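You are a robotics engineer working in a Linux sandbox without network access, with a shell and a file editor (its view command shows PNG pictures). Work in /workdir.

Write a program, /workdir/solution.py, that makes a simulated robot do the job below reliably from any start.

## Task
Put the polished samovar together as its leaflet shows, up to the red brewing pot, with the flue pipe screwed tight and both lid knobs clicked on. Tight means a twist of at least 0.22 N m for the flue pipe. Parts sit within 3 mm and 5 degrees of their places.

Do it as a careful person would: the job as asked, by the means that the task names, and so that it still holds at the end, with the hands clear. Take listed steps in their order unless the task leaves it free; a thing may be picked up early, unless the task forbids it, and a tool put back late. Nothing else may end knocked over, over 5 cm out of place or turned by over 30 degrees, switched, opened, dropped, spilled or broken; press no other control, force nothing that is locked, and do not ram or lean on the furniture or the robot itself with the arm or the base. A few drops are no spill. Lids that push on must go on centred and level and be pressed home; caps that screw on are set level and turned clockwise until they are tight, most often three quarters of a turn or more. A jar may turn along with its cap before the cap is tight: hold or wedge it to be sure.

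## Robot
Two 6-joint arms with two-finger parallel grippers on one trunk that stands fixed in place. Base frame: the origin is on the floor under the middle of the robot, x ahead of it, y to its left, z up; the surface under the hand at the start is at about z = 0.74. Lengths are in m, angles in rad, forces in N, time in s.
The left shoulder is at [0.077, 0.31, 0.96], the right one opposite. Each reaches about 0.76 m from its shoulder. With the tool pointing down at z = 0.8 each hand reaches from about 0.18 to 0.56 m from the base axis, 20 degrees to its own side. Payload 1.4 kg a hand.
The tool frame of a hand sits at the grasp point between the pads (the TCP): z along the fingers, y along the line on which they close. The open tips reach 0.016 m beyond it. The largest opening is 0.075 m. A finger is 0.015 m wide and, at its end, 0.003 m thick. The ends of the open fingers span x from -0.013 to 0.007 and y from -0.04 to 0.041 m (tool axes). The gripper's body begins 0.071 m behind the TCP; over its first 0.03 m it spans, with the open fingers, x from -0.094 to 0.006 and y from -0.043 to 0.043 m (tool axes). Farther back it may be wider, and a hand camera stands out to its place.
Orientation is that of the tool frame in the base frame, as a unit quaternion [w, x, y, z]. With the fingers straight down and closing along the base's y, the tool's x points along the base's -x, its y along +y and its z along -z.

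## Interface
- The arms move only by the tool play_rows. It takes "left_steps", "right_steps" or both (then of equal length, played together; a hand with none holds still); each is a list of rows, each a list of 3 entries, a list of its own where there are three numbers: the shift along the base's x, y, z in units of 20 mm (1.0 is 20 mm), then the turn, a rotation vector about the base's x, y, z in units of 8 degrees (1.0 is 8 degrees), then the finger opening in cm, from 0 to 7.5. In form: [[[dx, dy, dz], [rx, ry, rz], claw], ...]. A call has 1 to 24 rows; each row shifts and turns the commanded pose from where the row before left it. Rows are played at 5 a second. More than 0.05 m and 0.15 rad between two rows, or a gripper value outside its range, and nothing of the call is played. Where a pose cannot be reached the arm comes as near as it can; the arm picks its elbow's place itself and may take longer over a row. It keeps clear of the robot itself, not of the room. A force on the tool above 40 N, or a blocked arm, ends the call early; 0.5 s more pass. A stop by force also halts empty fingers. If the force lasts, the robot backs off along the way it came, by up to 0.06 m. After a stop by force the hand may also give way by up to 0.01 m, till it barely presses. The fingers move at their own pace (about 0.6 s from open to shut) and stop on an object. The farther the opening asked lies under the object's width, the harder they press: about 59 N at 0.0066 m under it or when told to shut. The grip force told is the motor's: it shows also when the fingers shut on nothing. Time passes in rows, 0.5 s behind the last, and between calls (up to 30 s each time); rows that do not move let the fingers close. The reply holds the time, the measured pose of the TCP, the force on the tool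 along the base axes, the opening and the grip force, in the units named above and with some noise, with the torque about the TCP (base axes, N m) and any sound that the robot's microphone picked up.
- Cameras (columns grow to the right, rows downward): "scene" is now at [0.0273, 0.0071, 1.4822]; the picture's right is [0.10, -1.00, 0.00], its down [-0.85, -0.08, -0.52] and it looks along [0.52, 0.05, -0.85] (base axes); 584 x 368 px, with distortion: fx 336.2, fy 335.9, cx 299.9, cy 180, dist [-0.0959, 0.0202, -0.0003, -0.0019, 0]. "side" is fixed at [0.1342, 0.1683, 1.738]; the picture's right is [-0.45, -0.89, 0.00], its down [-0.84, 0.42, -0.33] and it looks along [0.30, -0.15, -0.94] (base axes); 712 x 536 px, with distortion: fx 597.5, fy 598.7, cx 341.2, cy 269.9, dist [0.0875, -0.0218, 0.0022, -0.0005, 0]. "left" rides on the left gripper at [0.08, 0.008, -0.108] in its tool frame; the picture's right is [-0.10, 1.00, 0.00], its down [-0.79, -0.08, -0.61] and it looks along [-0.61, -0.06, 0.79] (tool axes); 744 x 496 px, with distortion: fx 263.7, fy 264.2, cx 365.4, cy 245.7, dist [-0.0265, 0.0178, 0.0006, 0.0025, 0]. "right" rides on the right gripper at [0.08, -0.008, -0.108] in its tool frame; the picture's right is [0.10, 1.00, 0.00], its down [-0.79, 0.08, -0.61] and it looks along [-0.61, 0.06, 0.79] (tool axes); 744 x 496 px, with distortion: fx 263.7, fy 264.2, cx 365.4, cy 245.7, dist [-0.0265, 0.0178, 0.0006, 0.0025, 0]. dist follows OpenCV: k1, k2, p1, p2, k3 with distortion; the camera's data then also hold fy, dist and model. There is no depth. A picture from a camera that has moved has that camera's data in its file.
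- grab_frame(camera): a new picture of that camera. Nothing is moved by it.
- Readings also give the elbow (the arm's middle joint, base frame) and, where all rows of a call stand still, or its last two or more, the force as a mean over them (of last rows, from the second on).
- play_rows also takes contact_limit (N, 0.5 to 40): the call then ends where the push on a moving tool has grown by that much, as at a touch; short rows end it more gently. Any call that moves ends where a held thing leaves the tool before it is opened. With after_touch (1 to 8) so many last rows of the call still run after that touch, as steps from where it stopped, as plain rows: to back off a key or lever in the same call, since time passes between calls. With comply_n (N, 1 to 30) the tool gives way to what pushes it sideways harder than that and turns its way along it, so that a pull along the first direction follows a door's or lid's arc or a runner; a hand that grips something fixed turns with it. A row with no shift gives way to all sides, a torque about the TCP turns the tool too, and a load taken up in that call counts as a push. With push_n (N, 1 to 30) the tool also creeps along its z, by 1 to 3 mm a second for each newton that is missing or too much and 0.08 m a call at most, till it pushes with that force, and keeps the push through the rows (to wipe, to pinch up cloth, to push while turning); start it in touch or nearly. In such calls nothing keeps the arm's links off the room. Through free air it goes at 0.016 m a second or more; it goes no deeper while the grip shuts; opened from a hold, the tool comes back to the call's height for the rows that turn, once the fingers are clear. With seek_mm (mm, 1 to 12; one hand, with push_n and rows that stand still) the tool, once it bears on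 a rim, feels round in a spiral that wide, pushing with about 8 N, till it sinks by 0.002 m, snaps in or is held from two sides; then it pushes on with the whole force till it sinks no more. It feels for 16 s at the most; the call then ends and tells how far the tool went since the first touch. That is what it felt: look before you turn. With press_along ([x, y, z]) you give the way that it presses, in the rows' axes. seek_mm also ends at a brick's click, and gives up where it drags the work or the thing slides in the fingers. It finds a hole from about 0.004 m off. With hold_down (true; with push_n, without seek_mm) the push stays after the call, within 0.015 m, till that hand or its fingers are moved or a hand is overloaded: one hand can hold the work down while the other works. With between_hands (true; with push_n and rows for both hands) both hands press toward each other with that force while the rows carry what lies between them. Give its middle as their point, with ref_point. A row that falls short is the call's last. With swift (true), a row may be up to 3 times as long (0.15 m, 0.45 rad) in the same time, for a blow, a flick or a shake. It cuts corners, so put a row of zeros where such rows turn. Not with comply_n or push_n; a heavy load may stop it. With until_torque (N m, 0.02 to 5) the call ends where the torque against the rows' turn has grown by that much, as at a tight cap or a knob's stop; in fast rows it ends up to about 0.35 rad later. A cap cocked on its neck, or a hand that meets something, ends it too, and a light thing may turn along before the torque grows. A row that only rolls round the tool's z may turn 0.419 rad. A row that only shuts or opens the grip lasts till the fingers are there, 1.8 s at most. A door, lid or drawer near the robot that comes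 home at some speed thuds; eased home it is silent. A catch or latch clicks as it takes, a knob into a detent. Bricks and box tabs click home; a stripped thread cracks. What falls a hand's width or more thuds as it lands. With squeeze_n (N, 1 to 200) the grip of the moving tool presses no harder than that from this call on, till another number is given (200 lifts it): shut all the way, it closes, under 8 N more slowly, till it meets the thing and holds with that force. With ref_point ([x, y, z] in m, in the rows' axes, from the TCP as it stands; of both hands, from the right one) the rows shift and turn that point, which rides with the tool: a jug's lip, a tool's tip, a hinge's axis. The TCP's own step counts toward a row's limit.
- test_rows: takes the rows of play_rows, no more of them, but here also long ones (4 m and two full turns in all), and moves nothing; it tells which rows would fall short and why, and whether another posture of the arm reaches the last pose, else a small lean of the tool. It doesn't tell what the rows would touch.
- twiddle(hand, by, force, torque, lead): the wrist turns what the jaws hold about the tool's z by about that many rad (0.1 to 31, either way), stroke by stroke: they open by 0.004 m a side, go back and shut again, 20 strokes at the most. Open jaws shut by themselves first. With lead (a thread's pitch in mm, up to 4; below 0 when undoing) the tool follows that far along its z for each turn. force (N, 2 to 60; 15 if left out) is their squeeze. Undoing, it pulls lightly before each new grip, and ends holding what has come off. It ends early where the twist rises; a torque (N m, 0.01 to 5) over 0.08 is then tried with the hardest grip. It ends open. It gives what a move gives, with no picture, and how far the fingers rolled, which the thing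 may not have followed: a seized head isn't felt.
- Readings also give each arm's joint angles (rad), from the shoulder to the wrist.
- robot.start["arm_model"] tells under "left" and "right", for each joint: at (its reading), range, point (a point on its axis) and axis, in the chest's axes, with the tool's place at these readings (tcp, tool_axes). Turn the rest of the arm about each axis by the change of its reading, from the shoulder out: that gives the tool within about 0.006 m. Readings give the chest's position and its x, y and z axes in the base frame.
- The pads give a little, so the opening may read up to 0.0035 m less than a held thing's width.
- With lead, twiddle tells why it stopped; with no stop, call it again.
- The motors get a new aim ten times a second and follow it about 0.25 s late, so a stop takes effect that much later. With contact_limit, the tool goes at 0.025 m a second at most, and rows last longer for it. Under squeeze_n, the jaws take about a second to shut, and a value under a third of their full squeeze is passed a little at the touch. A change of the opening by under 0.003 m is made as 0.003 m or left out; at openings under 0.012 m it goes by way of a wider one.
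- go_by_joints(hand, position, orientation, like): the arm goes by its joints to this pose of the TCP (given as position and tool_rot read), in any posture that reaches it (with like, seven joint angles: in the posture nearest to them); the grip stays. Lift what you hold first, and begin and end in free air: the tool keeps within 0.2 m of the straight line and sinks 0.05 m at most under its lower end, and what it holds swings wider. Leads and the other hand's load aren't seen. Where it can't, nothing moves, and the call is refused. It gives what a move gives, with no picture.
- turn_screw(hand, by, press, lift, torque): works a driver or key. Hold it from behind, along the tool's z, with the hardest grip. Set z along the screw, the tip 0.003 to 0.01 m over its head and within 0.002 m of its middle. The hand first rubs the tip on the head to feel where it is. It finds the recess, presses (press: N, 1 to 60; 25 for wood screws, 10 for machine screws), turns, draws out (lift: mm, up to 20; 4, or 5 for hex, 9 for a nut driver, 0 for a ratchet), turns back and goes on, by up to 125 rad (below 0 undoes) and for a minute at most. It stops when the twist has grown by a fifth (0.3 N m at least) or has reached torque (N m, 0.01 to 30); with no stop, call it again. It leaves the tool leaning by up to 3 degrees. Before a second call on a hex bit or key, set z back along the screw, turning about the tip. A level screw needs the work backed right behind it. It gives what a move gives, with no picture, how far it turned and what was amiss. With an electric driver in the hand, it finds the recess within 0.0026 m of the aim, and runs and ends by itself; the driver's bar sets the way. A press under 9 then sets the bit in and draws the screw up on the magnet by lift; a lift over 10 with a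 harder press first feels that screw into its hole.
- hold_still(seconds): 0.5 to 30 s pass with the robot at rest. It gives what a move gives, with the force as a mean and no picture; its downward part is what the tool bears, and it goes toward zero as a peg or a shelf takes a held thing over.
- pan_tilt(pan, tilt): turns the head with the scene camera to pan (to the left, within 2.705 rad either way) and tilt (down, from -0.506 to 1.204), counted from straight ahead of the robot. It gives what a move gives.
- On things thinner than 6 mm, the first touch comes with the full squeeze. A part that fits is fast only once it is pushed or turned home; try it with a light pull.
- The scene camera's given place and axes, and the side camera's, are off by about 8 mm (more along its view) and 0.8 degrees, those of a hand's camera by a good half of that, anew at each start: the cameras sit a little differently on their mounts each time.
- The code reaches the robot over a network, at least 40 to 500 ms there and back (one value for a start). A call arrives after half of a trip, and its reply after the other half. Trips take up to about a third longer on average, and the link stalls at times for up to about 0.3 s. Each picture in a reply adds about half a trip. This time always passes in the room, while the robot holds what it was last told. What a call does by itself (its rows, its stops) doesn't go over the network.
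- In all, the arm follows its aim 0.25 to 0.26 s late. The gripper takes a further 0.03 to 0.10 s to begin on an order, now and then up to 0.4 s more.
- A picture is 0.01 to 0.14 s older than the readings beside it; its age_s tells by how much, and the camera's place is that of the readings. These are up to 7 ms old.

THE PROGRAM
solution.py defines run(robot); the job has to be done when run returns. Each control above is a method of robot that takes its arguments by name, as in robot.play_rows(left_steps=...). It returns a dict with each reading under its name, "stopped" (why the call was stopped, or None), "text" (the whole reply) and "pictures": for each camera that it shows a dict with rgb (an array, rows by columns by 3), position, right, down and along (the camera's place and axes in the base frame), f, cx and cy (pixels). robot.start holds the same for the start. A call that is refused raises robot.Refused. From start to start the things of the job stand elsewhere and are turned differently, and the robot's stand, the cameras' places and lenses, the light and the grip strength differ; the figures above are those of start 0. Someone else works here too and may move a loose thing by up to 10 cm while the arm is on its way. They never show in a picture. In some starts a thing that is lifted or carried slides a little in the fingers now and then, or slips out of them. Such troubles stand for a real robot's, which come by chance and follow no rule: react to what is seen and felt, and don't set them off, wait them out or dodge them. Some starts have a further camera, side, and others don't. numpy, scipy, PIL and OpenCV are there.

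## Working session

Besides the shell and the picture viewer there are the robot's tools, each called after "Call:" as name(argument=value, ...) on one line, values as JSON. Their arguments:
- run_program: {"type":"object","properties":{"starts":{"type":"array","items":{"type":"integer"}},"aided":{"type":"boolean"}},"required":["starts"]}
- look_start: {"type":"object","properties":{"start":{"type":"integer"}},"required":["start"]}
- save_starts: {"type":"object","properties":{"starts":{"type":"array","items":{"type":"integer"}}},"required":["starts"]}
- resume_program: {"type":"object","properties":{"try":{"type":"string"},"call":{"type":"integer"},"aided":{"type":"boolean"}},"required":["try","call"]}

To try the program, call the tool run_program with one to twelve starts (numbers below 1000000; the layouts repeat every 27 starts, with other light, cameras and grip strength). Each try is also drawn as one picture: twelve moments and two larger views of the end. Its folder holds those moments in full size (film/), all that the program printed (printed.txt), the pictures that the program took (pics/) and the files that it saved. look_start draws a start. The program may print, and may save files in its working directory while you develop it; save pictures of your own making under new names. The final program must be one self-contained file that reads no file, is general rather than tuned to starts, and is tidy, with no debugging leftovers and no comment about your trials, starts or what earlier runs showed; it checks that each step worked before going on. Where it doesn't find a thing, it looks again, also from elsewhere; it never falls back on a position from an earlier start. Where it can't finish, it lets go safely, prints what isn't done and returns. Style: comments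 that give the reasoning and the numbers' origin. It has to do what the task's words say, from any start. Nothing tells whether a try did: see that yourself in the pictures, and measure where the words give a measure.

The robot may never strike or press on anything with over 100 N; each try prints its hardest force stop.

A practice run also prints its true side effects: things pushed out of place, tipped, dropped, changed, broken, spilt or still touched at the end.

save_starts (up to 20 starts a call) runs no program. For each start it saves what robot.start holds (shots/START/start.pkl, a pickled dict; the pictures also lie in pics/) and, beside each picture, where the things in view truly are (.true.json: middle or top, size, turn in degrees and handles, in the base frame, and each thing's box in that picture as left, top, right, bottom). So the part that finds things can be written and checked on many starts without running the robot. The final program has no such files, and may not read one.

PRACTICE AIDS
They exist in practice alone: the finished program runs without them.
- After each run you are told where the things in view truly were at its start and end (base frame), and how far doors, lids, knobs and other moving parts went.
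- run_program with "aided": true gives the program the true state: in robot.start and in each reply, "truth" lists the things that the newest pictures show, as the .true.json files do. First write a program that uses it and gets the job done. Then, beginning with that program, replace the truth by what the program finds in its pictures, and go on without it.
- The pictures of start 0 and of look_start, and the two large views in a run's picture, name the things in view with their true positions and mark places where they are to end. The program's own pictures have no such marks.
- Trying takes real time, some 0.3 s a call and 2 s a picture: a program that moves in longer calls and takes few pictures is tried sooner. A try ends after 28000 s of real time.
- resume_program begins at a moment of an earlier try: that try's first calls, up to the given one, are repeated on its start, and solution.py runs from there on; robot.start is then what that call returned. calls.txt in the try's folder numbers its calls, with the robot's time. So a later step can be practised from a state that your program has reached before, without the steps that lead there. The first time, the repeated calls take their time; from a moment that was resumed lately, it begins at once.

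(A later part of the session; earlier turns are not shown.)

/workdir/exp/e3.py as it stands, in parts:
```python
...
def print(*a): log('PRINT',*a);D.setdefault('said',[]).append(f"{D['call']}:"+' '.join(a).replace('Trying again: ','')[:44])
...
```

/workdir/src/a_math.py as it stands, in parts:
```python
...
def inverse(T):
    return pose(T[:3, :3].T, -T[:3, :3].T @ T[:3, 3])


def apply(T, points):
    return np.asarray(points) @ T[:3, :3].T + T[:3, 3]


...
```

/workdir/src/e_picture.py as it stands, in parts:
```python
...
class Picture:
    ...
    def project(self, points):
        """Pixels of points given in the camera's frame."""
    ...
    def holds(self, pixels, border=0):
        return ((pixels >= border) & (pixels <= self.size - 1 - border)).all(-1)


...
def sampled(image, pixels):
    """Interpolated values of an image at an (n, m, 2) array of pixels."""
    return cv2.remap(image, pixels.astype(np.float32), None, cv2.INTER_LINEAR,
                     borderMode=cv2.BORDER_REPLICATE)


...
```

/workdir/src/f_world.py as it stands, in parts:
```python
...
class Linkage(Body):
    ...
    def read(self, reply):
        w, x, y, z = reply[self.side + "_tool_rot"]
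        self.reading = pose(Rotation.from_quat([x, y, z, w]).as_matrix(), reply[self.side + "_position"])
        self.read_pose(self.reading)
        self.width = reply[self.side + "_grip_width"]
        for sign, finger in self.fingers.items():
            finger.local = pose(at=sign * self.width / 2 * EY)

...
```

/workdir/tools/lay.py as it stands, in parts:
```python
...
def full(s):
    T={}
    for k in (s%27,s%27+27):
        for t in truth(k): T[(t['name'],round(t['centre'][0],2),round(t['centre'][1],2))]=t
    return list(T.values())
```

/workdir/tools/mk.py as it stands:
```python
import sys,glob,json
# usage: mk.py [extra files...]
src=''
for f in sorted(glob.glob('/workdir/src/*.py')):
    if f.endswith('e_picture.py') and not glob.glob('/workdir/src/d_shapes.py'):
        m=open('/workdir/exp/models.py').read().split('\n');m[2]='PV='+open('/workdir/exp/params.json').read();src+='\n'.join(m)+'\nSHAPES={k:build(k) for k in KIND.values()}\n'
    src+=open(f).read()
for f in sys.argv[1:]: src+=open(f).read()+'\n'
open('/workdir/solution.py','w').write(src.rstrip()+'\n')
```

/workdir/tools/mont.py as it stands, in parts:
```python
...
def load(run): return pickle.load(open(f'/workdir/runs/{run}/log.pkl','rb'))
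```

```bash
cd /workdir && cat src/k_work.py src/l_survey.py
```

```text
# ----------------------------------------------------------------------------
# Picking and placing
# ----------------------------------------------------------------------------

PARKED = np.array([1.3, -0.1, 1.75, 1.2, 0, 0])  # out to the side, clear of the table and of the head's view
OVERLOOK = np.array([-0.5, 0.1, 1.6, 1.2, 0, 0])  # high over the middle of the table


def clearing(tool, thing):
    """How far the tool has to rise for its fingertips to be just above the thing."""
    return (thing.skin() @ way_in(tool)).max() - (apply(tool, TIP_CORNERS) @ way_in(tool)).min() + 6 * MM


class Hands:
    def __init__(self, robot):
        self.robot, self.world = robot, World()
        self.arms = [Arm(robot, self.world, side) for side in SIDES]
        self.eyes = Eyes(robot, self.world)
        self.busy = []  # the arm at work, and the other if it is watching

    def other(self, arm):
        return next(each for each in self.arms if each is not arm)

    def missing(self):
        return [thing for thing in self.world.things if not thing.found]

    def expect_all(self):
        for thing in self.missing():
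            raise Setback(f"{thing} has been moved")

    def go(self, arm, posture):
        if slack(posture) < 0 or not (way := Space(arm).way_to(posture)):
            raise Setback(f"the {arm.side} arm finds no way")
        arm.follow(way, 25 * MM if arm.held else 35 * MM)

    def park(self, arm):
        if np.abs(arm.q - arm.mirrored(PARKED)).max() > 0.15:
            self.go(arm, arm.mirrored(PARKED))

    def travel(self, arm, T):
        self.park(self.other(arm))
        self.busy = [arm]
        self.go(arm, arm.posture(T))

    def watch(self, thing, T, tools):
        """One camera is unsure of distance. So the other hand looks at `thing`, at T, from another side,
        where it is out of the way of a hand that works at the poses `tools`."""
        arm, other = self.busy[0], self.other(self.busy[0])
        blocking = [item for tool in tools for item in arm.shapes(arm.posture(tool))]
        _, view = viewpoint([other], thing, T, 55 * DEG, [arm.camera.pose()[:3, 3]], blocking)
        if view is not None and (way := Space(other).way_to(other.posture(view))):
            other.follow(way, 35 * MM)
            self.busy = [arm, other]

    def grasp(self, thing, move):
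        arm, grip = move.arm, move.grip

        def tool(height):
            T = thing.pose() @ grip.askew @ move.tool
            return shifted(T, height * way_in(T))

        # The fingers take their new opening at once, so they must have room for that where they are.
        space = Space(arm)
        if min(space.gaps(arm.q, each, 6 * MM).min() for each in np.linspace(arm.opening, grip.opening, 6)) < 5 * MM:
            self.park(arm)
        arm.opening, clear = grip.opening, clearing(tool(0), thing)
        self.travel(arm, tool(max(HOVER, clear)))
        self.world.loosen(thing, spread((0.7, 0.7, 0), (0, 0, 1)), pose(at=thing.middle()))
        self.eyes.take_stock(self.eyes.picture(arm), within=0.33)
        self.expect_all()
        for _ in range(3):
            arm.settle(tool(clear), within=1.2 * MM)
            self.eyes.check([arm], thing)
            if length((tool(clear) - arm.pose())[:2, 3]) < 2 * MM:
                break
        arm.settle(tool(0), within=1 * MM)
        arm.set_opening(max(grip.width - 10 * MM, 0), step=8 * MM)
        if abs(arm.width + 1 * MM - grip.width) > 3 * MM:
            arm.set_opening(grip.opening)
            thing.examined = False
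            raise Setback(f"the fingers have not got hold of {thing}")
        self.take_hold(arm, thing, grip)
        thing.local = thing.local @ grip.askew

    def pick(self, thing, move):
        """Takes `thing`, unless it is in the hand already, and lifts it clear."""
        if move.arm.held is not thing:
            self.grasp(thing, move)
            self.rise(move.arm, HOVER)
            self.eyes.look([move.arm], thing)

    def take_hold(self, arm, thing, grip):
        self.world.attach(thing, arm)
        self.world.loosen(thing, spread((0.4, 1.5, 0.4), (2.5, 1, 2.5)), arm.pose() @ pose(at=PAD))
        arm.held, arm.grip, arm.load, arm.opening = thing, grip, thing.kind.kg, 0

    def let_go(self, arm, parent):
        thing = arm.held
        self.world.attach(thing, parent)
        self.world.loosen(thing, spread(1, 2))
        arm.held, arm.load = None, 0.0
        arm.follow([arm.q], 5 * MM)  # without the load the arm would spring up
        arm.opening = arm.width
        arm.set_opening(arm.grip.opening, step=15 * MM)

    def rise(self, arm, by):
        """Lifts the hand, as far as it has room."""
        for share in (1, 0.85, 0.7, 0.4):
            T = shifted(arm.pose(), share * by * way_in(arm.pose()))
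            if slack(arm.posture(T)) > 0.02:
                return arm.glide(T)

    def leave(self, arm, under=None, fast=False):
        """Lets go of the held thing, draws back, and sees that it has stayed, unless it is `fast`."""
        thing = arm.held
        self.let_go(arm, under)
        if under:
            self.world.loosen(under.root(), spread((0.5, 0.5, 0), (0, 0, 0.5)))
        else:
            self.rests(thing)
        self.rise(arm, max(HOVER, clearing(arm.pose(), thing) + 6 * MM))
        (self.eyes.look if fast else self.eyes.check)(self.busy, thing, under)

    def rests(self, thing):
        """Takes it as known that `thing` rests on the table."""
        level = pose(at=thing.middle())
        self.world.loosen(thing, spread((0, 0, 2), (2, 2, 0)), level)
        self.world.insist(None, thing, thing.kind.at_rest(thing.pose()), spread((999, 999, 0.3), (0.2, 0.2, 999)), level)

    def lower(self, arm, goal, under=None, entry=0.0, proud=0.0):
        """Brings the held thing down to the pose `goal()`, on the part `under` or on the table. It meets
        that part `entry` m above this pose, and comes to rest `proud` m above it."""
        thing = arm.held

        def tool(height, aside=0, steps=0):
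            return shifted(turned(goal(), steps), height * EZ + aside) @ inverse(thing.local)

        def miss():
            return (thing.pose() - goal())[:3, 3]

        self.expect_all()
        self.travel(arm, tool(entry + 20 * MM))
        swept = [tool(0, 0, steps) for steps in range(0, TURNS, 2 if arm.grip is PIPE_END else TURNS)]
        self.watch(thing, shifted(goal(), entry * EZ),
                   [arm.pose()] + [T for T in swept + [tool(55 * MM)] if slack(arm.posture(T)) > 0])
        self.eyes.look(self.busy, thing, under)
        self.expect_all()
        for attempt in range(7):
            aside = min(attempt, 1) * 1.3 * MM * rot_z(2.4 * attempt) @ EX
            for _ in range(4):
                arm.settle(tool(entry + 5 * MM, aside), within=0.6 * MM if under else 3 * MM)
                self.eyes.look(self.busy, thing, under)
                if length((miss() - aside)[:2]) < 0.8 * MM or not under:
                    break
            # The arm is soft, so a step that is blocked presses with a few newtons only.
            height, last = miss()[2], FAR
            while height > proud + 0.8 * MM and last - height > 1.5 * MM:
                arm.glide(tool(max(height - 7 * MM, proud - 1.5 * MM), aside), pace=3 * MM)
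                height, last = miss()[2], height
            arm.bear_down(3)
            if miss()[2] > proud + 2 * MM:
                self.world.loosen(thing, spread(1, 1.5))
                self.eyes.look(self.busy, thing, under)
            if miss()[2] < proud + (2.5 if under else 8) * MM:
                return
        raise Setback(f"{thing} does not go in")

    def click_on(self, arm):
        """Presses a knob ever harder till it is heard to snap. Push fits take up to 25 N."""
        for push in range(8, 33, 4):
            if "snap" not in self.world.heard:
                arm.bear_down(push)
        arm.bear_down(2)
        return "snap" in self.world.heard

    def screw_tight(self, arm, goal, under):
        """Turns the pipe clockwise, stroke by stroke, till its twist is well over the 0.22 N m asked for."""
        pipe, twists = arm.held, [0.07]  # the wrist's own friction, in N m, which the median will tell better

        def rolled(T, angle):
            axis = pose(at=goal()[:3, 3])
            return axis @ pose(rot_z(angle)) @ inverse(axis) @ T

        # Pushing down starts the thread. Once the twist rises, a harder push keeps the foot from
        # turning on the table; if it turns even so, the twist that it keeps up has to do.
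        stiff = strained = 0
        for _ in range(12):
            T = arm.pose()
            while slack(arm.posture(T := rolled(T, -0.07 if stiff else -0.3))) > REACH_SLACK:
                T[2, 3] = arm.pose()[2, 3]
                arm.glide(T, push=24 if stiff else 7)
                twist = arm.reply[arm.side + "_moment"][2]
                twists += [twist] * (twist < 0.2)
                twist -= np.median(twists)
                stiff = 4 if twist > 0.12 else max(stiff - 1, 0)
                strained += twist > 0.27
                if twist > 0.38 or strained > 5:
                    return arm.bear_down(2)
            self.let_go(arm, under)
            back = [arm.pose()]
            while slack(arm.posture(T := rolled(back[-1], 0.15))) > REACH_SLACK:
                back.append(T)
            arm.follow([arm.posture(T) for T in back], 10 * MM)
            self.world.loosen(under, spread((1, 1, 0), (0, 0, 1)))
            self.eyes.look(self.busy, pipe, under.group()[0])
            turn = bearing(back[-1][:, 0]) - bearing(arm.grip.tools[0][:, 0])
            arm.settle(pose(rot_z(turn), np.r_[goal()[:2, 3], pipe.pose()[2, 3]]) @ arm.grip.tools[0], within=1 * MM)
            arm.set_opening(0)
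            self.take_hold(arm, pipe, arm.grip)
        raise Setback("the flue pipe does not get tight")


# ----------------------------------------------------------------------------
# Getting to know where everything is
# ----------------------------------------------------------------------------

class Stuck(Exception):
    """The job cannot be finished."""


class Survey(Hands):
    def __init__(self, robot):
        super().__init__(robot)
        # Large things come first: what they explain in a picture cannot be taken for a small one.
        for kind in (LEAFLET, LID, FOOT, URN, POT, HOLDER, CROWN, RING, PIPE, CAP, KEY, KNOB, KNOB):
            Thing(self.world, kind)
        for x in (0, 60):
            fork = pose(rot_x(np.pi / 2), np.array([x, 0, 16.6]) * MM)
            self.world.reset(Thing(self.world, HANDLE), self.the(HOLDER), fork, spread(0.7, 1))
        robot.pan_tilt(pan=0.08, tilt=0.95)  # takes in the table from the trunk to the top of the leaflet

    def the(self, kind):
        return next(thing for thing in self.world.things if thing.kind is kind)

    def go_and_see(self, thing, T, slant, seen_from):
        """Takes a hand to a new view of `thing` at T, and adds it to the places `seen_from`. Gives that hand, if any."""
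        tallest = max((min(2 * other.shape.radius, 0.14) for other in self.missing()), default=0)
        arm, tool = viewpoint([arm for arm in self.arms if not arm.held], thing, T, slant, seen_from,
                              lowest=TABLE_Z + tallest + 50 * MM)
        if arm:
            self.travel(arm, tool)
            seen_from.append(arm.camera.pose()[:3, 3])
        return arm

    def find_all(self, guess=lambda picture, thing: None):
        """Finds what is missing: from the head, then from the hands round its last place, then all over
        the table. `guess` may find it elsewhere than on the table."""
        for arm in self.arms:
            if not arm.held:
                self.park(arm)
        overview = self.eyes.search()
        for arm in self.arms:
            # Till its camera has seen the parts, a hand may be centimetres from where it is read to be.
            if self.world.doubt(None, arm)[3:].max() > 2 * DEG and self.the(URN).found + self.the(FOOT).found:
                self.travel(arm, arm.frames_at(arm.mirrored(OVERLOOK))[-1])
                self.eyes.take_stock(self.eyes.picture(arm))
        for thing in self.missing():
            seen_from, lying = [], thing.kind.ways_to_lie(thing.kind.rests[0])[0]
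            places = [] if thing.first_place is None else [thing.pose(), thing.kind.at_rest(thing.pose())] * 2
            places += [shifted(lying, [x, y, 0]) for y in (-0.2, 0.1, 0.4) for x in (0.25, 0.55)]
            for T in places:
                if not thing.found and (arm := self.go_and_see(thing, T, 45 * DEG, seen_from)):
                    guess(self.eyes.search(arm).picture, thing)
                    del seen_from[:-2]
            if not thing.found:
                raise Stuck(f"{thing} cannot be found")
        self.world.clutter = overview.clutter()

    def examine(self, thing):
        """Sees from close by which way round `thing` lies and, if it has strayed, whether it lies flat."""
        seen_from, turns = [], thing.kind.mix_ups
        lead = 0 if len(turns) > 1 else np.inf
        enough = 2.5 if thing.kind in (FOOT, LID) else 8  # about half of what a good view gives
        if thing.strayed:
            self.world.loosen(thing, spread(4, 6), pose(at=thing.middle()))
        for view in range(3):
            # The foot's pads show only from low down.
            if (lead < enough or thing.strayed and view < 2) and (
                    arm := self.go_and_see(thing, thing.pose(), (66 if thing.kind is FOOT else 40) * DEG, seen_from)):
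                picture, = self.eyes.check([arm], thing)
                if lead < enough:
                    lead = max(lead, self.eyes.tell_turn(picture, thing, turns, lead))
        if thing.strayed and (np.abs(change_between(thing.pose(), thing.kind.at_rest(thing.pose()))) < spread(2.5, 5)).all():
            self.rests(thing)
        thing.examined, thing.strayed = True, False
```

```bash
cd /workdir && cat src/m_job.py exp/dev.py exp/e3.py
```

```text
# ----------------------------------------------------------------------------
# The job
# ----------------------------------------------------------------------------

class Seat:
    """Where a part belongs (mm), in the frame of the part `on` that centres it. They meet `entry` mm above
    that, and the part stands `proud` till it is fastened."""

    def __init__(self, kind, on, at, entry, proud=0, rot=np.eye(3), grips=None):
        self.kind, self.on, self.rot, self.grips = kind, on, rot, grips
        self.at, self.entry, self.proud = np.array(at) * MM, entry * MM, proud * MM


SEATS = [  # in the leaflet's order
    Seat(RING, FOOT, (0, 0, 30), 10),
    Seat(URN, FOOT, (0, 0, 47), 18),
    Seat(PIPE, FOOT, (0, 0, 58), 14, proud=8, grips=[PIPE_END]),
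    Seat(HANDLE, URN, (81, 0, 89.8), 11, rot=rot_x(np.pi / 2)),
    Seat(HANDLE, URN, (-81, 0, 89.8), 11, rot=rot_x(np.pi / 2)),
    Seat(KEY, URN, (0, -86, 27.2), 19),
    Seat(LID, PIPE, (0, 0, 95), 32),
    Seat(KNOB, LID, (44, 0, 13), 8.5, proud=1.5),
    Seat(KNOB, LID, (-44, 0, 13), 8.5, proud=1.5),
    Seat(CROWN, PIPE, (0, 0, 121), 15),
    Seat(POT, CROWN, (0, 0, 22), 7),
    Seat(CAP, POT, (0, 0, 51), 7),
]


class Job(Survey):
    def __init__(self, robot):
        super().__init__(robot)
        self.loose = [thing for thing in self.world.things if thing.kind.grips]
        self.table = None  # corners of the part of the table that may be used
        self.site = None
        self.ghost = []  # clouds of points where the samovar is going to stand

    def free_places(self, thing, rest):
        """Poses on the table, tilted by `rest`, in which `thing` has room: a list for each spot, the handiest first."""
        others = [other.skin() for other in self.world.things if other is not thing]
        taken = cKDTree(thinned(np.vstack(others + self.world.clutter + self.ghost)[:, :2], 5 * MM))
        T = thing.kind.on_table(pose(rot_x(rest * DEG)))
        radius = length(apply(T, thing.shape.coarse_skin)[:, :2]).max()
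        (x0, y0), (x1, y1) = self.table
        grid = np.mgrid[max(x0 + 0.7 * radius, 0.26):x1:0.01, y0 + 0.7 * radius:y1 - radius:0.01].reshape(2, -1).T
        room = taken.query(grid)[0]
        # An arm works best about 0.33 m from its shoulder.
        reach = np.min([length(grid - shoulder(side)[:2]) for side in SIDES], 0)
        merit = np.where(room > 25 * MM, np.minimum(room, radius + 0.06) - 2 * np.square(reach - 0.33), -FAR)
        while merit.max() > -FAR:
            spot = np.r_[grid[merit.argmax()], 0]
            merit[length(grid - spot[:2]) < 0.05] = -FAR
            poses = [turned(pose(at=spot), steps) @ T for steps in range(0, TURNS, 2)]
            yield [each for each in poses if taken.query(apply(each, thing.shape.coarse_skin)[:, :2])[0].min() > 14 * MM]

    def shift(self, thing, move):
        """Carries out a move that ends on the table."""
        self.pick(thing, move)
        self.lower(move.arm, lambda: move.goal)
        self.leave(move.arm)

    def stopover(self, planner, onward):
        """The best move to a free place, counting the cost `onward(pose)` of going on from there."""
        thing, best, spots = planner.thing, Move(), 0
        picks = planner.picks()
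        for poses in self.free_places(thing, thing.kind.rests[0]) if picks else ():
            for T in poses:
                move = planner.best(picks, [T] if T[2, 2] > 0.9 else thing.kind.alike(T))
                if move.cost < best.cost and (cost := move.cost + onward(move.goal)) < best.cost:
                    best = dataclasses.replace(move, cost=cost)
            spots += bool(best)
            if best.cost < picks[0].cost + 3 * spots:
                break
        return best

    def free_hands(self, but=None):
        for arm in self.arms:
            if arm.held and arm.held is not but:
                self.set_aside(arm.held)

    def make_way(self, thing, depth):
        """Sets aside a part that keeps the hands from `thing`."""
        near = sorted((other for other in self.loose if other is not thing),
                      key=lambda other: length(other.middle() - thing.middle()))[:5]
        for group in (group for count in (1, 2) for group in itertools.combinations(near, count)):
            if depth < 2 and Planner(thing, but=group).picks():
                return self.set_aside(group[0], depth + 1)
        raise Setback(f"no hand can get at {thing}")

    def set_aside(self, thing, depth=0):
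        self.free_hands(but=thing)
        for _ in range(2):
            if not Planner(thing).picks():
                self.make_way(thing, depth)
        if not (move := self.stopover(Planner(thing), Planner(thing, also=self.ghost).pick_cost)):
            raise Setback(f"there is no room to set {thing} aside")
        self.shift(thing, move)

    def prepare(self, thing, goals, rise=HOVER, grips=None):
        """A move that takes `thing` to one of `goals`. If there is none, makes one possible: by
        setting the thing down elsewhere to grip it anew, or by clearing away what is in the way."""
        def direct(start=None):
            return planner.best(planner.picks(start), goals, rise)

        self.free_hands(but=thing)
        for _ in range(4):
            planner = Planner(thing, grips)
            if not planner.picks():
                self.make_way(thing, 0)
            elif move := direct():
                return move
            elif move := self.stopover(planner, lambda T: direct(T).cost):
                self.shift(thing, move)
            else:
                break
        raise Setback(f"no hand can take {thing} to its place")

    def choose_site(self):
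        """The urn's pose over the table: with its tap to the robot, in reach of both arms, and where
        the fewest parts have to make way."""
        def cost(site):
            outline = cKDTree(apply(site, URN.shape.coarse_skin)[:, :2])
            near = [thing for thing in self.loose if thing.kind not in (FOOT, RING, URN)
                    and outline.query(thing.middle()[:2])[0] < 40 * MM]
            return len({*near, *self.lying_on(site)}) + np.square((site[:2, 3] - [0.34, 0.03]) / [0.06, 0.07]).sum()

        # The foot's pads lie 46 mm from its middle. To screw the pipe, a hand has to point straight
        # down at z = 0.93, which it can up to 0.42 m from its shoulder.
        front = max(0.32, self.table[0, 0] + 56 * MM)
        side = min(SIDES, key=lambda side: length(self.the(PIPE).middle() + 0.1 * EY - shoulder(side)))
        facing = min(map(shoulder, SIDES), key=lambda point: length(self.the(HOLDER).middle() - point))
        sites = [pose(rot_z(bearing(facing[:2] - [x, y]) + np.pi / 2), (x, y, TABLE_Z)) for x in np.arange(front, front + 0.06, 0.01)
                 for y in np.arange(-0.2, 0.2, 0.01) if length([x, y] - shoulder(side)[:2]) < 0.4]
        return min(sites, key=cost)

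    def lying_on(self, site):
        return [thing for thing in self.loose if thing.kind is not FOOT
                and length(apply(thing.pose(), thing.shape.coarse_skin)[:, :2] - site[:2, 3]).min() < 74 * MM]

    def place_foot(self):
        if self.table is None:
            # The table is square to the robot, so it reaches at least as far as the things on it.
            soles = np.vstack([thing.skin() for thing in self.world.things])
            soles = soles[soles[:, 2] < TABLE_Z + 18 * MM, :2]
            self.table = np.array([soles.min(0), soles.max(0)])
        site, foot = self.choose_site(), self.the(FOOT)
        self.site = site
        self.ghost = [apply(site, kind.shape.skin + height * MM * EZ) for kind, height in ((URN, 47), (POT, 201))]
        for thing in self.lying_on(site):
            self.set_aside(thing)
        self.shift(foot, self.prepare(foot, FOOT.alike(site)))
        self.loose.remove(foot)

    def clear_round_site(self):
        """Sets aside the parts that the hands could hardly get at once the urn stands."""
        for thing in self.loose:
            if thing.kind is not URN and length(thing.middle() - self.the(FOOT).middle()) < 0.2:
                now, later = (Planner(thing, but=self.loose, also=also).picks() for also in ((), self.ghost))
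                if now and (len(later) < len(now) / 6 or later[0].cost > now[0].cost + 2):
                    self.set_aside(thing)

    def stand_pipe(self, seat):
        """Stands the pipe on its threaded end, where a hand can take it from above to its seat."""
        pipe = self.the(PIPE)
        planner, goals = Planner(pipe, [PIPE_END]), PIPE.alike(self.pose_of(seat))

        def ready(start=None):
            return planner.best([pick for pick in planner.picks(start) if pick.grip is PIPE_END], goals, seat.entry + 20 * MM)

        for _ in range(2):
            if not ready():
                good = (poses for poses in self.free_places(pipe, 0) if poses and ready(poses[0]))
                self.shift(pipe, self.prepare(pipe, sum(itertools.islice(good, 3), [])))
                self.examine(pipe)

    def pose_of(self, seat):
        """The urn is turned to suit the foot's six pads, and every later part to suit the urn."""
        yaw = bearing(self.the(URN).pose()[:, 0])
        if seat.kind in (RING, URN):
            yaw = bearing(self.site[:, 0])
            yaw += wrap(bearing(self.the(FOOT).pose()[:, 0]) - yaw, np.pi / 3)
        at = apply(self.the(seat.on).pose(), seat.at)
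        if seat.kind in (POT, CAP):  # half way back to the samovar's axis, or errors would add up along the stack
            at[:2] = (at + self.the(PIPE).middle())[:2] / 2
        return pose(rot_z(yaw) @ seat.rot, at)

    def nearest_fit(self, thing, seat):
        return min(thing.kind.alike(self.pose_of(seat)), key=lambda T: length(change_between(T, thing.pose())))

    def sits(self, thing, seat):
        """Whether it is well within the 3 mm and 5 degrees asked for."""
        off = change_between(self.nearest_fit(thing, seat), thing.pose())
        turn = off[3:5] if thing.kind.fold == TURNS else off[3:]
        return length(off[:3]) < 2.4 * MM and length(turn) < 3.7 * DEG

    def bring(self, thing, seat):
        """Puts `thing` into its seat, and keeps hold of it."""
        kind, self.world.heard = thing.kind, ""
        if kind is URN:
            self.clear_round_site()
        if kind is PIPE:
            self.stand_pipe(seat)
        move = self.prepare(thing, kind.alike(self.pose_of(seat)), seat.entry + 20 * MM, seat.grips)
        turn = min(kind.alike(pose()), key=lambda T: np.abs(self.pose_of(seat) @ T - move.goal).sum())
        self.pick(thing, move)
        self.lower(move.arm, lambda: self.pose_of(seat) @ turn, self.the(seat.on), seat.entry, seat.proud)
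        thing.seat = seat

    def fit(self, seat):
        under = self.the(seat.on)
        thing = min((thing for thing in self.loose if thing.kind is seat.kind),
                    key=lambda thing: (thing.parent not in self.arms, length(thing.middle() - self.pose_of(seat)[:3, 3])))
        if not thing.seat:
            self.bring(thing, seat)
        elif picks := Planner(thing, seat.grips).picks():
            self.grasp(thing, picks[0])
        else:
            raise Setback(f"no hand can get at {thing} in its seat")
        arm, fast = thing.parent, thing.kind is PIPE
        if thing.kind is PIPE:
            self.screw_tight(arm, lambda: self.pose_of(seat), under)
            # The last turn may have taken the foot along, with the urn or without it.
            self.world.loosen(under, spread((6, 6, 0), 0))
            self.world.loosen(self.the(URN), spread(0, (0, 0, 8)))
            self.eyes.tell_turn(self.eyes.picture(self.busy[-1]), under, [inverse(T) for T in spins(70, 6)])
        if thing.kind is KNOB:
            fast = self.click_on(arm)
        self.leave(arm, under, fast)
        if not fast and not self.sits(thing, seat):
            thing.seat = None
            raise Setback(f"{thing} does not sit right")
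        # Now its seat tells its height and tilt better than the pictures do.
        self.world.loosen(thing, spread(0.7, 1))
        self.world.insist(under, thing, self.nearest_fit(thing, seat),
                          spread((0.4 if fast else 1.5,) * 2 + (0.3,), (0.3, 0.3, 999)), pose(at=thing.middle()))
        self.loose.remove(thing)

    def look_in_seat(self, seat, picture, thing):
        """A part that is not on the table may have fallen into its seat."""
        if seat and not thing.found and thing.kind is seat.kind:
            under, before = self.the(seat.on), self.world.state()
            self.world.reset(thing, under, inverse(under.pose()) @ shifted(self.pose_of(seat), seat.proud / 2 * EZ), spread(3, 5))
            if self.eyes.tell_turn(picture, thing, thing.kind.mix_ups) <= 0:
                return self.world.restore(before)
            thing.set_found(True)
            thing.seat = seat if seat.proud else None

    def back_off(self):
        """Gets the hand clear after a setback. It keeps what it carries, but lifts nothing that may be fastened."""
        for arm in self.busy[:1]:
            arm.balked.append(arm.pose())
            with contextlib.suppress(Setback):
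                arm.send([arm.command])  # fingers that are empty now shut
            if arm.has_dropped():
                arm.held.set_found(False)
                self.let_go(arm, None)
            elif arm.held and arm.held.seat:
                self.let_go(arm, self.the(arm.held.seat.on))
            if arm.pose()[2, 3] < 1.03:
                self.rise(arm, 60 * MM)

    def persist(self, seat=None):
        """Does one step of the leaflet, as often as it takes. The first step, without a seat, is the foot's."""
        for attempt in range(8):
            try:
                if attempt:
                    self.back_off()
                if attempt or seat:
                    self.eyes.glance()
                if self.missing():
                    self.find_all(functools.partial(self.look_in_seat, seat))
                for thing in sorted(self.loose, key=lambda thing: thing.middle()[1]):
                    if not thing.examined:
                        self.examine(thing)
                return self.fit(seat) if seat else self.place_foot()
            except Setback as setback:
                print(f"Trying again: {setback}")
        raise Stuck("too many setbacks")

    def withdraw(self):
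        """Sets down what is held, and parks the arms."""
        for attempt in range(5):
            with contextlib.suppress(Setback):
                if attempt or self.loose:
                    self.back_off()
                self.free_hands()
                for arm in self.busy[::-1] + self.arms:
                    self.park(arm)
                return


def run(robot):
    job = Job(robot)
    try:
        for seat in [None, *SEATS]:
            job.persist(seat)
    except Stuck as reason:
        print(f"Giving up: {reason}. Not fitted: {', '.join(map(str, job.loose))}.")
    job.withdraw()


# ---- development hooks ----
import pickle,time,sys,os,json
np.set_printoptions(precision=1,suppress=True,linewidth=200)
U=spread(1,1);LOG=open('log.txt','w');D=dict(pic=0,call=0,t=0,truth={},robot=None);SNAPS=open('snaps.pkl','wb')
_print=print
def log(*a,raw=0):
    if not raw: flush()
    _print(f"[{D['call']} {D['t']:.0f}s]",*a,file=LOG,flush=True)
KIND={'samovar foot':'foot','vent ring':'ring','samovar urn':'urn','flue pipe':'pipe','samovar lid':'lid','lid knob':'knob','samovar crown':'crown','red brewing pot':'pot','brewing pot lid':'cap','tap key':'key','samovar handle':'handle','polishing holder':'holder'}
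def true_pose(t):
    k=KIND[t['name']];R=rot_z(t['yaw']*DEG);c=np.array(t['centre'])
    if k=='handle': return pose(R@rot_x(np.pi/2),c)
    if k=='pipe':
        if t['tilt']<80: return None
        R=R@rot_y(np.pi/2);return pose(R,c-R@[0,0,.068])
    if t['tilt']>1: return None
    c=c-R@{'urn':[0,-.027,0],'pot':[.002,0,0]}.get(k,[0,0,0]);c[2]=t['foot_top_z'][0]
    return pose(R,c)
SHORT={id(globals()[k.upper()].shape):k for k in [*KIND.values(),'leaflet']}
def nm(t): return SHORT.get(id(t.shape),'f') if t else '-'
class Spy:
    def __init__(s,robot): s.r=robot;s.start=robot.start;s.Refused=robot.Refused;D['robot']=s
    def __getattr__(s,n):
        def f(**kw):
            if n!='grab_frame': flush()
            r=getattr(s.r,n)(**kw);D['call']+=1;D['t']=r.get('t',D['t']);D['last']=r
            if r.get('pictures'): D['pic']+=1;D['data']=list(r['pictures'].values())[0];D['truth']=[u for u in D['truth'] if u['name'] not in [v['name'] for v in r.get('truth',[])]]+r.get('truth',[])
            if n=='hold_still': log('HOLD')
            if r.get('stopped'): log('STOPPED',r['stopped'])
            for l in r.get('text','').split('\n'):
                if l and not l.startswith(('left_','right_','t:','chest','head pan')) and (k:=''.join(c for c in l if not c.isdigit())) not in D.setdefault('common',set()):
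                    log('TEXT',l[:400],raw=1)
                    if not any(x in l for x in ('heard','short','command')): D['common'].add(k)
            return r
        return f
def hook(cls,name,after=None,before=None):
    f=getattr(cls,name)
    def g(*a,**k):
        if before: before(*a,**k)
        r=f(*a,**k)
        if after: after(r,*a,**k)
        return r
    setattr(cls,name,g)
def true_of(t):
    c=[u for u in D['truth'] if KIND.get(u['name'])==nm(t)]
    return min(c,key=lambda u:length(u['centre']-t.middle())) if c else None
PEND=[];FITLOG=[]
def flush():
    for n,c,p in PEND:
        w=p.camera.world;a=p.camera.parent;arm=isinstance(a,Linkage)
        pickle.dump(dict(pic=n,call=c,side=a.side if arm else 'scene',cam=p.camera.pose(),tool=a.pose() if arm else None,width=a.width if arm else 0,things=[(nm(t),t.pose(),None,nm(t.parent) if isinstance(t.parent,Thing) else 'arm' if t.parent else None) for t in w.things if t.found],truth=D['truth']),SNAPS);SNAPS.flush()
    if PEND: log('look',''.join(getattr(p.camera.parent,'side','s')[0] for n,c,p in PEND),' '.join(FITLOG),raw=1)
    PEND.clear();FITLOG.clear()
hook(Eyes,'picture',lambda p,*a:PEND.append((D['pic'],D['call'],p)),lambda *a:FITLOG and flush())
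hook(World,'sight',lambda q,w,ps,b,*g:q is not None and not g and nm(b)!='f' and FITLOG.append(f'{nm(b)[:4]}{q*100:.0f}'))
def tr(u): return f"true {np.array(u['centre'][:2])*1e3} {np.array(u['foot_top_z'])*1e3} t{u['tilt']} y{u['yaw']}" if u else ''
_track=Eyes.track
def track(e,ps,seen,moved):
    T0=moved.local;q=_track(e,ps,seen,moved);T=seen.pose();d=change_between(T0,moved.local)
    FITLOG.append(f"| {nm(seen)} q{(q or 0)*100:.0f} d{length(d[:3])*1e3:.1f},{length(d[3:])/DEG:.1f} {T[:3,3]*1e3} t{angle_between(T[:3,2],EZ)/DEG:.1f} {tr(true_of(seen))}");return q
Eyes.track=track
hook(Eyes,'tell_turn',lambda l,e,p,t,*a:FITLOG.append(f"| TURN {nm(t)} lead {l:.1f} yaw {bearing(t.pose()[:,2*(t.kind is PIPE)])/DEG:.0f}"))
hook(Search,'find',lambda r,s,t:FITLOG.append(f"| FIND {nm(t)} {t.middle()*1e3 if t.found else 'NO'}"))
def after_glide(r,a,T,*x,**k):
    spot=a.held.local[:,3] if a.held else [0,0,0,1]
    log('  glide',a.side[0],'err',((a.pose()-T)@spot)[:3]*1e3,'z %.1f'%((a.pose()@spot)[2]*1e3),a.reply[a.side+'_force'],a.reply[a.side+'_moment'][2] if 'push' in k else 'L' if 'learn' in k else '')
hook(Arm,'glide',after_glide)
hook(Arm,'set_opening',lambda r,a,*x,**k:log('  opening %.1f width %.1f'%(a.opening*1e3,a.width*1e3),a.reply[a.side+'_gripper_force']))
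hook(Space,'way_to',lambda r,s,g:log('  way',s.arm.side[0],r and len(r),g))
import io
def _named():
    N={}
    for k,v in globals().items():
        if isinstance(v,Kind): N.update({k:v,k+'s':v.shape},**{f'{k}{i}':g for i,g in enumerate(v.grips)})
    return dict(N,pe=PIPE_END,f1=FINGERS[1],f2=FINGERS[-1],robot=D['robot'],**{f'seat{i}':s for i,s in enumerate(SEATS)})
def save_state(h,name):
    ids={id(v):k for k,v in _named().items()};P=pickle.Pickler(f:=open(f'state_{name}.pkl','wb'));P.persistent_id=lambda o:ids.get(id(o)) or ('class'+o.__name__ if isinstance(o,type) and globals().get(o.__name__) is o else None)
    R=[a.reply for a in h.arms]
    for a in h.arms: a.reply=None
    P.dump((h,D['call']));f.close()
    for a,r in zip(h.arms,R): a.reply=r
    log('=== STATE',name,'cpu %.0f'%time.process_time())
def load_state(f):
    N=_named();P=pickle.Unpickler(open(f,'rb'));P.persistent_load=lambda k:globals()[k[5:]] if k.startswith('class') else N[k];h,D['call']=P.load();return h
RESUME=None
LAST=99
def log_move(s,t,m): log('MOVE',nm(t),m.arm.side,'cost %.1f'%m.cost,'tilt %.0f'%(angle_between(m.tool[:3,2],-EZ)/DEG),'w %.0f'%(m.grip.width*1e3),'from',t.middle()[:2]*1e3,'to',m.goal[:3,3]*1e3);D.setdefault('moves',[]).append(f'{nm(t)}:{m.arm.side[0]}{m.cost:.0f}')
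hook(Hands,'pick',before=log_move)
hook(Arm,'bear_down',lambda r,a,p:log('  bear',p,'z %.1f'%(a.held.pose()[2,3]*1e3),a.reply[a.side+'_force']))
hook(Job,'nearest_fit',lambda T,h,t,seat:log('SITS',nm(t),change_between(T,t.pose())/U))
_vp=viewpoint
def viewpoint(arms,thing,T,slant,unlike=(),*a,**k):
    t0=time.process_time();arm,tool=_vp(arms,thing,T,slant,unlike,*a,**k);m=apply(T,thing.shape.centre)
    if arm: v=(tool@arm.mount)[:3,3]-m;log('VIEW',nm(thing),arm.side,'d %.2f el %.0f'%(length(v),90-angle_between(v,EZ)/DEG),'apart',[round(angle_between(v,p-m)/DEG) for p in unlike],'cpu %.1f'%(time.process_time()-t0))
    else: log('VIEW',nm(thing),'NONE cpu %.1f'%(time.process_time()-t0))
    return arm,tool
def print(*a): log('PRINT',*a);D.setdefault('said',[]).append(f"{D['call']}:"+' '.join(a).replace('Trying again: ','')[:44])
def verdict(robot):
    robot.grab_frame(camera='scene');T={}
    for u in D['truth']: T.setdefault(KIND.get(u['name']),[]).append(u)
    if 'urn' not in T: return ''
    u=T['urn'][0];R=rot_z(u['yaw']*DEG);o=np.array(T['foot'][0]['centre']);o[2]=0;out='';worst=0
    for k,at,fold in[('ring',(0,0,782),0),('urn',(0,-28.7,843),1),('pipe',(0,0,866),0),('key',(0,-86,841),2),('handle',(81,0,877),0),('handle',(-81,0,877),0),('lid',(0,0,906),2),('knob',(44,0,916),0),('knob',(-44,0,916),0),('crown',(0,0,933),0),('pot',(0,0,970),1),('cap',(0,0,1006),0),('foot',(0,0,776),6)]:
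        e,v=min(((R.T@(v['centre']-o)*1e3-at,v) for v in T[k]),key=lambda x:length(x[0]));a=wrap(v['yaw']-u['yaw'],360/fold) if fold else 0
        log('END',k,e,'yaw %.0f tilt'%a,v['tilt']);worst=max(worst,length(e))
        if length(e)>2.5 or abs(a)>3.5 or v['tilt']>3 and k!='handle': out+=f' {k}:{length(e):.1f}mm,{a:.0f}d,t{v["tilt"]}'
    return 'OK %.1f'%worst if not out else 'CHECK'+out[:150]
_persist=Job.persist
def persist(h,seat=None):
    i=SEATS.index(seat)+1 if seat else 0
    if i>LAST or i<D.get('first',0): return
    save_state(h,f'{i}{SHORT[id(seat.kind.shape)] if seat else "foot"}');_persist(h,seat)
Job.persist=persist
hook(Job,'place_foot',before=lambda h:h.table is None and save_state(h,'0surveyed'))
_run=run
def run(robot):
    robot=Spy(robot)
    try:
        if RESUME:
            import re;h=load_state(RESUME);Job.__init__=lambda s,r:s.__dict__.update(h.__dict__);D['first']=int(re.search(r'state_(\d+)',RESUME)[1])
            for a in h.arms: a.reply=robot.start
        _run(robot);v=verdict(robot);log('VERDICT',v,D.get('said'));_print(v,'cpu %.0f'%time.process_time(),D.get('said',[])[:6])
    except Exception:
        import traceback;log(traceback.format_exc());_print(traceback.format_exc()[-500:])
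```

```bash
cd /workdir && export OMP_NUM_THREADS=1 && python tools/mk.py exp/dev.py exp/e3.py && cat tools/fake.py tools/st.py tools/lay.py && cat runs/024_start18/printed.txt | head -60
```

```text
"""Kinematic dry run with perfect eyes: python tools/fake.py "starts" """
import sys,os,pickle;os.environ['OMP_NUM_THREADS']=os.environ['OPENBLAS_NUM_THREADS']='1';sys.path.insert(0,'/workdir/tools');import lay
os.makedirs('/workdir/tmp/fake',exist_ok=True);os.chdir('/workdir/tmp/fake')
exec(compile(open('/workdir/solution.py').read(),'/workdir/solution.py','exec'))
class Fake:
    class Refused(Exception): pass
    def __init__(s,n):
        s.start=pickle.load(open(f'/workdir/shots/{n}/start.pkl','rb'));s.truth=lay.full(n);s.r={k:v for k,v in s.start.items() if k!='pictures'};s.T={};s.t=0
        for h in SIDES:
            w,x,y,z=s.r[h+'_tool_rot'];s.T[h]=pose(Rotation.from_quat([x,y,z,w]).as_matrix(),s.r[h+'_position'])
    def pan_tilt(s,**k): return s.play_rows()
    hold_still=pan_tilt
    def grab_frame(s,camera): return dict(pictures={camera:s.start['pictures'][camera]})
    def play_rows(s,**k):
        for h in SIDES:
            for sh,ro,c in k.get(h+'_steps',[]):
                assert length(sh)*.02<.05 and length(ro)*8*DEG<.15,(sh,ro)
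                s.T[h]=pose(rot_of(np.array(ro)*8*DEG)@s.T[h][:3,:3],s.T[h][:3,3]+np.array(sh)*.02);s.r[h+'_grip_width']=max(c/100,D.get('w',0));s.t+=.2
            x,y,z,w=Rotation.from_matrix(s.T[h][:3,:3]).as_quat();s.r[h+'_tool_rot']=[w,x,y,z];s.r[h+'_position']=s.T[h][:3,3];s.r[h+'_moment']=[0,0,.6 if D['call']>D.get('sc',0)+25 else .07]
        s.t+=1;return dict(s.r,t=s.t,stopped=None,text='')
Arm.FRICTION=np.zeros(6);Arm.STIFFNESS=Arm.STIFFNESS*1e6;Arm.BACKLASH=0
World._fit=lambda *a:(.7,50)
def picture(s,arm=None):
    p=type('P',(),{})();p.camera=arm.camera if arm else s.head_camera;return p
World.in_plain_view=lambda *a:False
Eyes.picture=picture;Eyes.tell_turn=lambda *a:9
class Search:
    def __init__(s,w,p): s.w=w;s.picture=p
    def clutter(s): return []
    def find(s,t):
        w=s.w;truth=D['robot'].r.truth;name={v:k for k,v in KIND.items()}.get(nm(t));hs=[u for u in truth if u['name']=='samovar handle']
        c=[u for u in truth if u['name']==name and not any(o.found and o.kind is t.kind and length(o.middle()-u['centre'])<.01 for o in w.things)]
        if t.kind is HOLDER and not c: c=[dict(min(hs,key=lambda u:np.dot(u['centre'],rot_z(u['yaw']*DEG)[:,0])),name='polishing holder',tilt=0,foot_top_z=[.74])]
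        if t.kind is LEAFLET:
            lf=[u for u in truth if u['name']=='samovar leaflet'];c,yaw=(lf[0]['centre'],lf[0]['yaw']) if lf else ([max(u['centre'][0] for u in truth if u['name'] in KIND and u['centre'][1]>-.1)+.16,.13],-90)
            T=pose(rot_z((yaw+90)*DEG),[*c[:2],.74])@pose(at=[-.096,0,0])
        else: T=D.pop('fallen') if t.strayed else true_pose(c[0])
        w.reset(t,None,T,spread(1,1));t.set_found(True)
hook(Hands,'grasp',before=lambda s,t,m:D.update(w=m.grip.width));hook(Hands,'screw_tight',before=lambda *a:D.update(sc=D['call']))
def dry(n):
    D.update(moves=[],said=[],call=0);t0=time.process_time()
    try: _run(Spy(Fake(n)))
    except Exception:
        import traceback;_print(traceback.format_exc()[-700:])
    _print(n,'cpu %.0f sim %.0f'%(time.process_time()-t0,D['t']),' '.join(D['moves']),sorted({s.split(':',1)[1] for s in D['said']}),flush=True)
if __name__=='__main__':
    for n in eval(sys.argv[1]): dry(n)
"""exec this to get load_state and a plan drawing"""
import os,sys;os.environ['OMP_NUM_THREADS']=os.environ['OPENBLAS_NUM_THREADS']='1';os.makedirs('/workdir/tmp/st',exist_ok=True);os.chdir('/workdir/tmp/st')
exec(compile(open('/workdir/solution.py').read(),'/workdir/solution.py','exec'));print=_print
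import glob
def state(run,start,name):
    h=load_state(glob.glob(f'/workdir/runs/{run:03d}_start{start}/state_{name}*.pkl')[0])
    for a in h.arms: a.__dict__.setdefault('balked',[])
    return h
def plan(h,extra=(),out='/workdir/tmp/a.png'):
    im=np.full((640,1000,3),255,np.uint8)
    for P,c in [(TRUNK.skin,(0,0,0))]+[(P,(0,200,0)) for P in h.world.clutter]+[(P,(255,200,200)) for P in h.ghost]+[(t.skin(),(0,120,220)) for t in h.world.things if t.found]+[(P,(200,0,200)) for P in extra]:
        im[np.clip(640-P[:,0]*700,0,639).astype(int),np.clip(630-P[:,1]*700,0,999).astype(int)]=c
    if h.table is not None: cv2.rectangle(im,*[(int(630-y*700),int(640-x*700)) for x,y in h.table],(120,120,120))
    cv2.imwrite(out,im);return im
import json,glob,pickle,sys
def truth(s):
    T={}
    for f in glob.glob(f'/workdir/shots/{s}/pics/*.true.json'):
        for t in json.load(open(f))['things']:
            T[(t['name'],tuple(t.get('centre',t.get('top',[]))))]=t
    return sorted(T.values(),key=lambda t:t['name'])
if __name__=='__main__':
  for s in map(int,sys.argv[1:]):
    d=pickle.load(open(f'/workdir/shots/{s}/start.pkl','rb'))
    print('==',s,d['left_position'],d['right_position'],d['chest position'],d['head pan, tilt'],{c:p['rgb'].shape for c,p in d['pictures'].items()})
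    for t in truth(s): print('  ',{k:v for k,v in t.items() if k!='box'})
def full(s):
    T={}
    for k in (s%27,s%27+27):
        for t in truth(k): T[(t['name'],round(t['centre'][0],2),round(t['centre'][1],2))]=t
    return list(T.values())
left hand would fall short: row 4, 5, 6, 7, 8, 9, 10, 11, 12, 13, 14, 15, 16, 17, 18, 19, 20, 21, 22, 23, 24 (row 4: joint 6 at its end (1 is at the shoulder); short by 0.051 m and 0.489 rad; no clear posture reaches the last pose from here)
0 -180 50 k 0 last pad x 260 min x [245.4  39.  861.2] slack -0.52
0 -165 47 k 0 last pad x 260 min x [230.3  32.4 860.3] slack -0.25
0 -150 47 k 9 last pad x 212 min x [174.9  23.6 860.3] slack 0.16
0 -135 47 k 8 last pad x 218 min x [175.4  28.1 871. ] slack 0.48
0 -120 40 k 6 last pad x 230 min x [174.4   3.7 868.9] slack 0.48
0 -90 20 k 7 last pad x 224 min x [174.    2.2 851.2] slack 0.52
0 -45 -30 k 12 last pad x 194 min x [173.8  -5.2 748.4] slack 0.20
0 -20 -35 k 17 last pad x 164 min x [147.6 -13.2 749.4] slack 0.34
0 0 -35 k 20 last pad x 146 min x [135.1 -18.  749.4] slack 0.63
0 0 0 k 16 last pad x 170 min x [160. -39. 821.] slack 0.49
0.15 -180 50 k -1 last pad x 260 min x [245.4 189.  861.2] slack -0.78
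0.15 -165 47 k 0 last pad x 260 min x [230.3 182.4 860.3] slack -0.59
0.15 -150 47 k 0 last pad x 260 min x [222.9 173.6 860.3] slack -0.41
0.15 -135 47 k 0 last pad x 260 min x [217.4 178.1 871. ] slack -0.18
0.15 -120 40 k 6 last pad x 230 min x [174.4 153.7 868.9] slack 0.09
0.15 -90 20 k 6 last pad x 230 min x [180.  152.2 851.2] slack 0.09
0.15 -45 -30 k 12 last pad x 194 min x [173.8 144.8 748.4] slack 0.40
0.15 -20 -35 k 17 last pad x 164 min x [147.6 136.8 749.4] slack 0.33
0.15 0 -35 k 20 last pad x 146 min x [135.1 132.  749.4] slack 0.22
0.15 0 0 k 16 last pad x 170 min x [160. 111. 821.] slack 0.06
left hand would fall short: row 17, 18, 19, 20, 21 (row 17: the arm is stretched; short by 0.004 m and 0.0 rad; no clear posture reaches the last pose from here; it does with the tool turned by [0.0, -0.524, 0.0] rad about the base axes) [np.float64(0.89), np.float64(0.87), np.float64(0.84), np.float64(0.82), np.float64(0.79), np.float64(0.76), np.float64(0.73), np.float64(0.7), np.float64(0.66), np.float64(0.62), np.float64(0.58), np.float64(0.53), np.float64(0.47), np.float64(0.39), np.float64(0.24), np.float64(0.22), np.float64(0.2), np.float64(0.19), np.float64(0.17), np.float64(0.16), np.float64(0.14)]
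```

```bash
cd /workdir && export OMP_NUM_THREADS=1 && python - <<'E'
import sys;sys.path.insert(0,'tools');import lay,cv2,numpy as np,glob
for s in (3,18,23):
    print(s,[(t['name'].split()[-1],[round(x*1000) for x in t['centre'][:2]],t['yaw']) for t in lay.full(s) if t['name'] in ('samovar foot','vent ring','samovar urn','flue pipe','samovar lid','lid knob','samovar crown','red brewing pot','brewing pot lid','tap key','samovar handle','polishing holder','samovar leaflet')])
ims=[]
for s in (3,18,23):
    f=glob.glob(f'shots/{s}/pics/*scene.png')[0];im=cv2.imread(f);ims.append(cv2.resize(im,(640,int(640*im.shape[0]/im.shape[1]))))
H=max(i.shape[0] for i in ims);ims=[cv2.copyMakeBorder(i,0,H-i.shape[0],0,0,0) for i in ims]
cv2.imwrite('tmp/a.png',np.hstack(ims))
E
```

```text
3 [('lid', [685, 7], 112.0), ('pipe', [221, 240], -71.0), ('knob', [542, 321], -94.0), ('knob', [527, 429], 122.0), ('pot', [566, -116], -24.0), ('crown', [447, 23], -45.0), ('foot', [481, 178], 138.0), ('handle', [684, 186], -40.0), ('handle', [729, 147], -40.0), ('lid', [599, 81], -50.0), ('urn', [371, 367], -13.0), ('key', [385, 67], -4.0), ('ring', [337, 138], 67.0), ('holder', [683, 186], -40.0)]
18 [('lid', [422, -194], -153.0), ('pipe', [361, 81], 0.0), ('knob', [182, -6], -118.0), ('knob', [435, 127], 23.0), ('holder', [530, -96], -91.0), ('pot', [251, -162], 160.0), ('crown', [253, -4], -129.0), ('foot', [271, 283], -27.0), ('handle', [530, -97], -91.0), ('handle', [529, -157], -91.0), ('leaflet', [707, 245], -82.0), ('lid', [406, -41], -87.0), ('urn', [471, 428], 178.0), ('key', [514, 1], -58.0), ('ring', [519, 233], -58.0)]
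23 [('lid', [723, -139], -179.0), ('pipe', [605, 172], -81.0), ('knob', [555, 280], -35.0), ('knob', [297, 180], 43.0), ('holder', [555, -118], -90.0), ('pot', [312, -216], -12.0), ('crown', [313, 107], 179.0), ('foot', [470, 116], -78.0), ('handle', [555, -119], -90.0), ('handle', [555, -179], -90.0), ('lid', [438, -36], -93.0), ('urn', [352, 340], -155.0), ('key', [601, -253], -152.0), ('ring', [552, 384], -116.0)]
```

View /workdir/tmp/a.png

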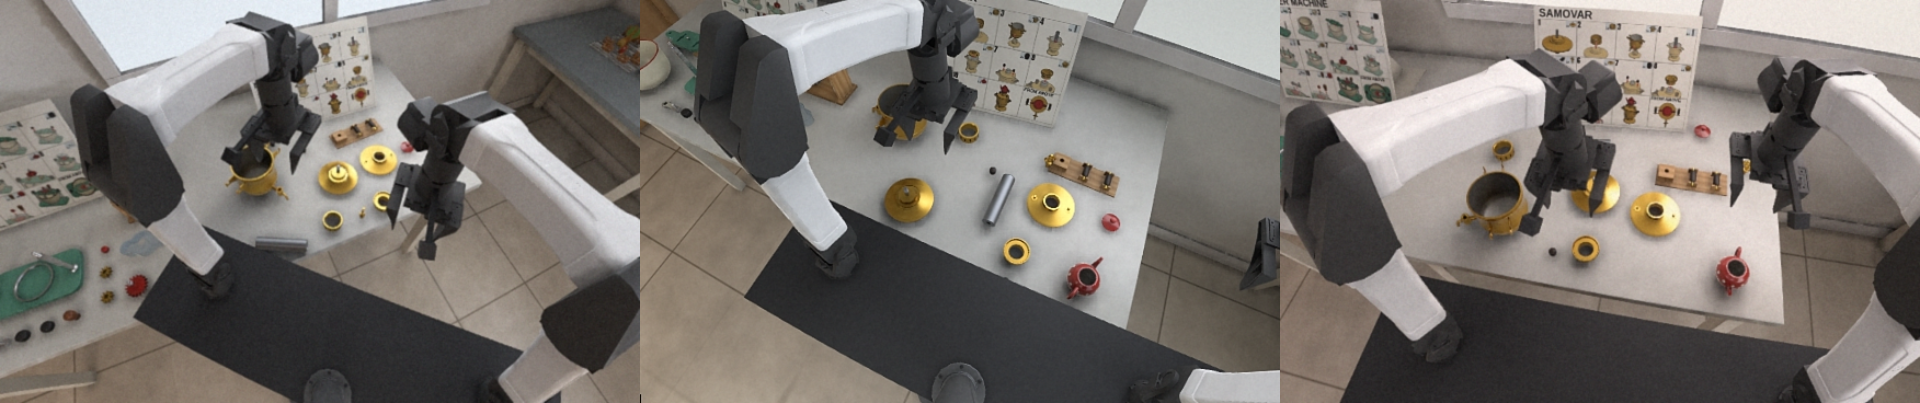

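```bash
cd /workdir && export OMP_NUM_THREADS=1 && python tools/mk.py exp/dev.py exp/e3.py && python - <<'E'
import sys;sys.path.insert(0,'/workdir/tools');import lay
exec(open('/workdir/tools/st.py').read())
tiles=[]
for s in range(27):
    d=pickle.load(open(f'/workdir/shots/{s}/start.pkl','rb'));p=Picture(d['pictures']['scene'])
    G=np.moveaxis(np.mgrid[1.05:0.05:-0.006,0.95:-0.6:-0.006],0,-1)
    P=apply(inverse(p.told),np.dstack([G,np.full(G.shape[:2],.74)]));px=p.project(P)
    im=(sampled(p.rgb,px)*p.holds(px)[...,None]).astype(np.uint8)[...,::-1].copy()
    T=lay.full(s);y=[t['yaw'] for t in T if t['name']=='samovar handle'][:1]+[t['yaw'] for t in T if t['name']=='samovar leaflet']
    cv2.putText(im,f'{s} {y}',(3,160),0,.45,(0,255,0),1);tiles.append(im)
tiles.append(tiles[0]*0)
cv2.imwrite('/workdir/tmp/a.png',np.vstack([np.hstack(tiles[i:i+7]) for i in range(0,28,7)]))
E
```

```text
(no output)
```

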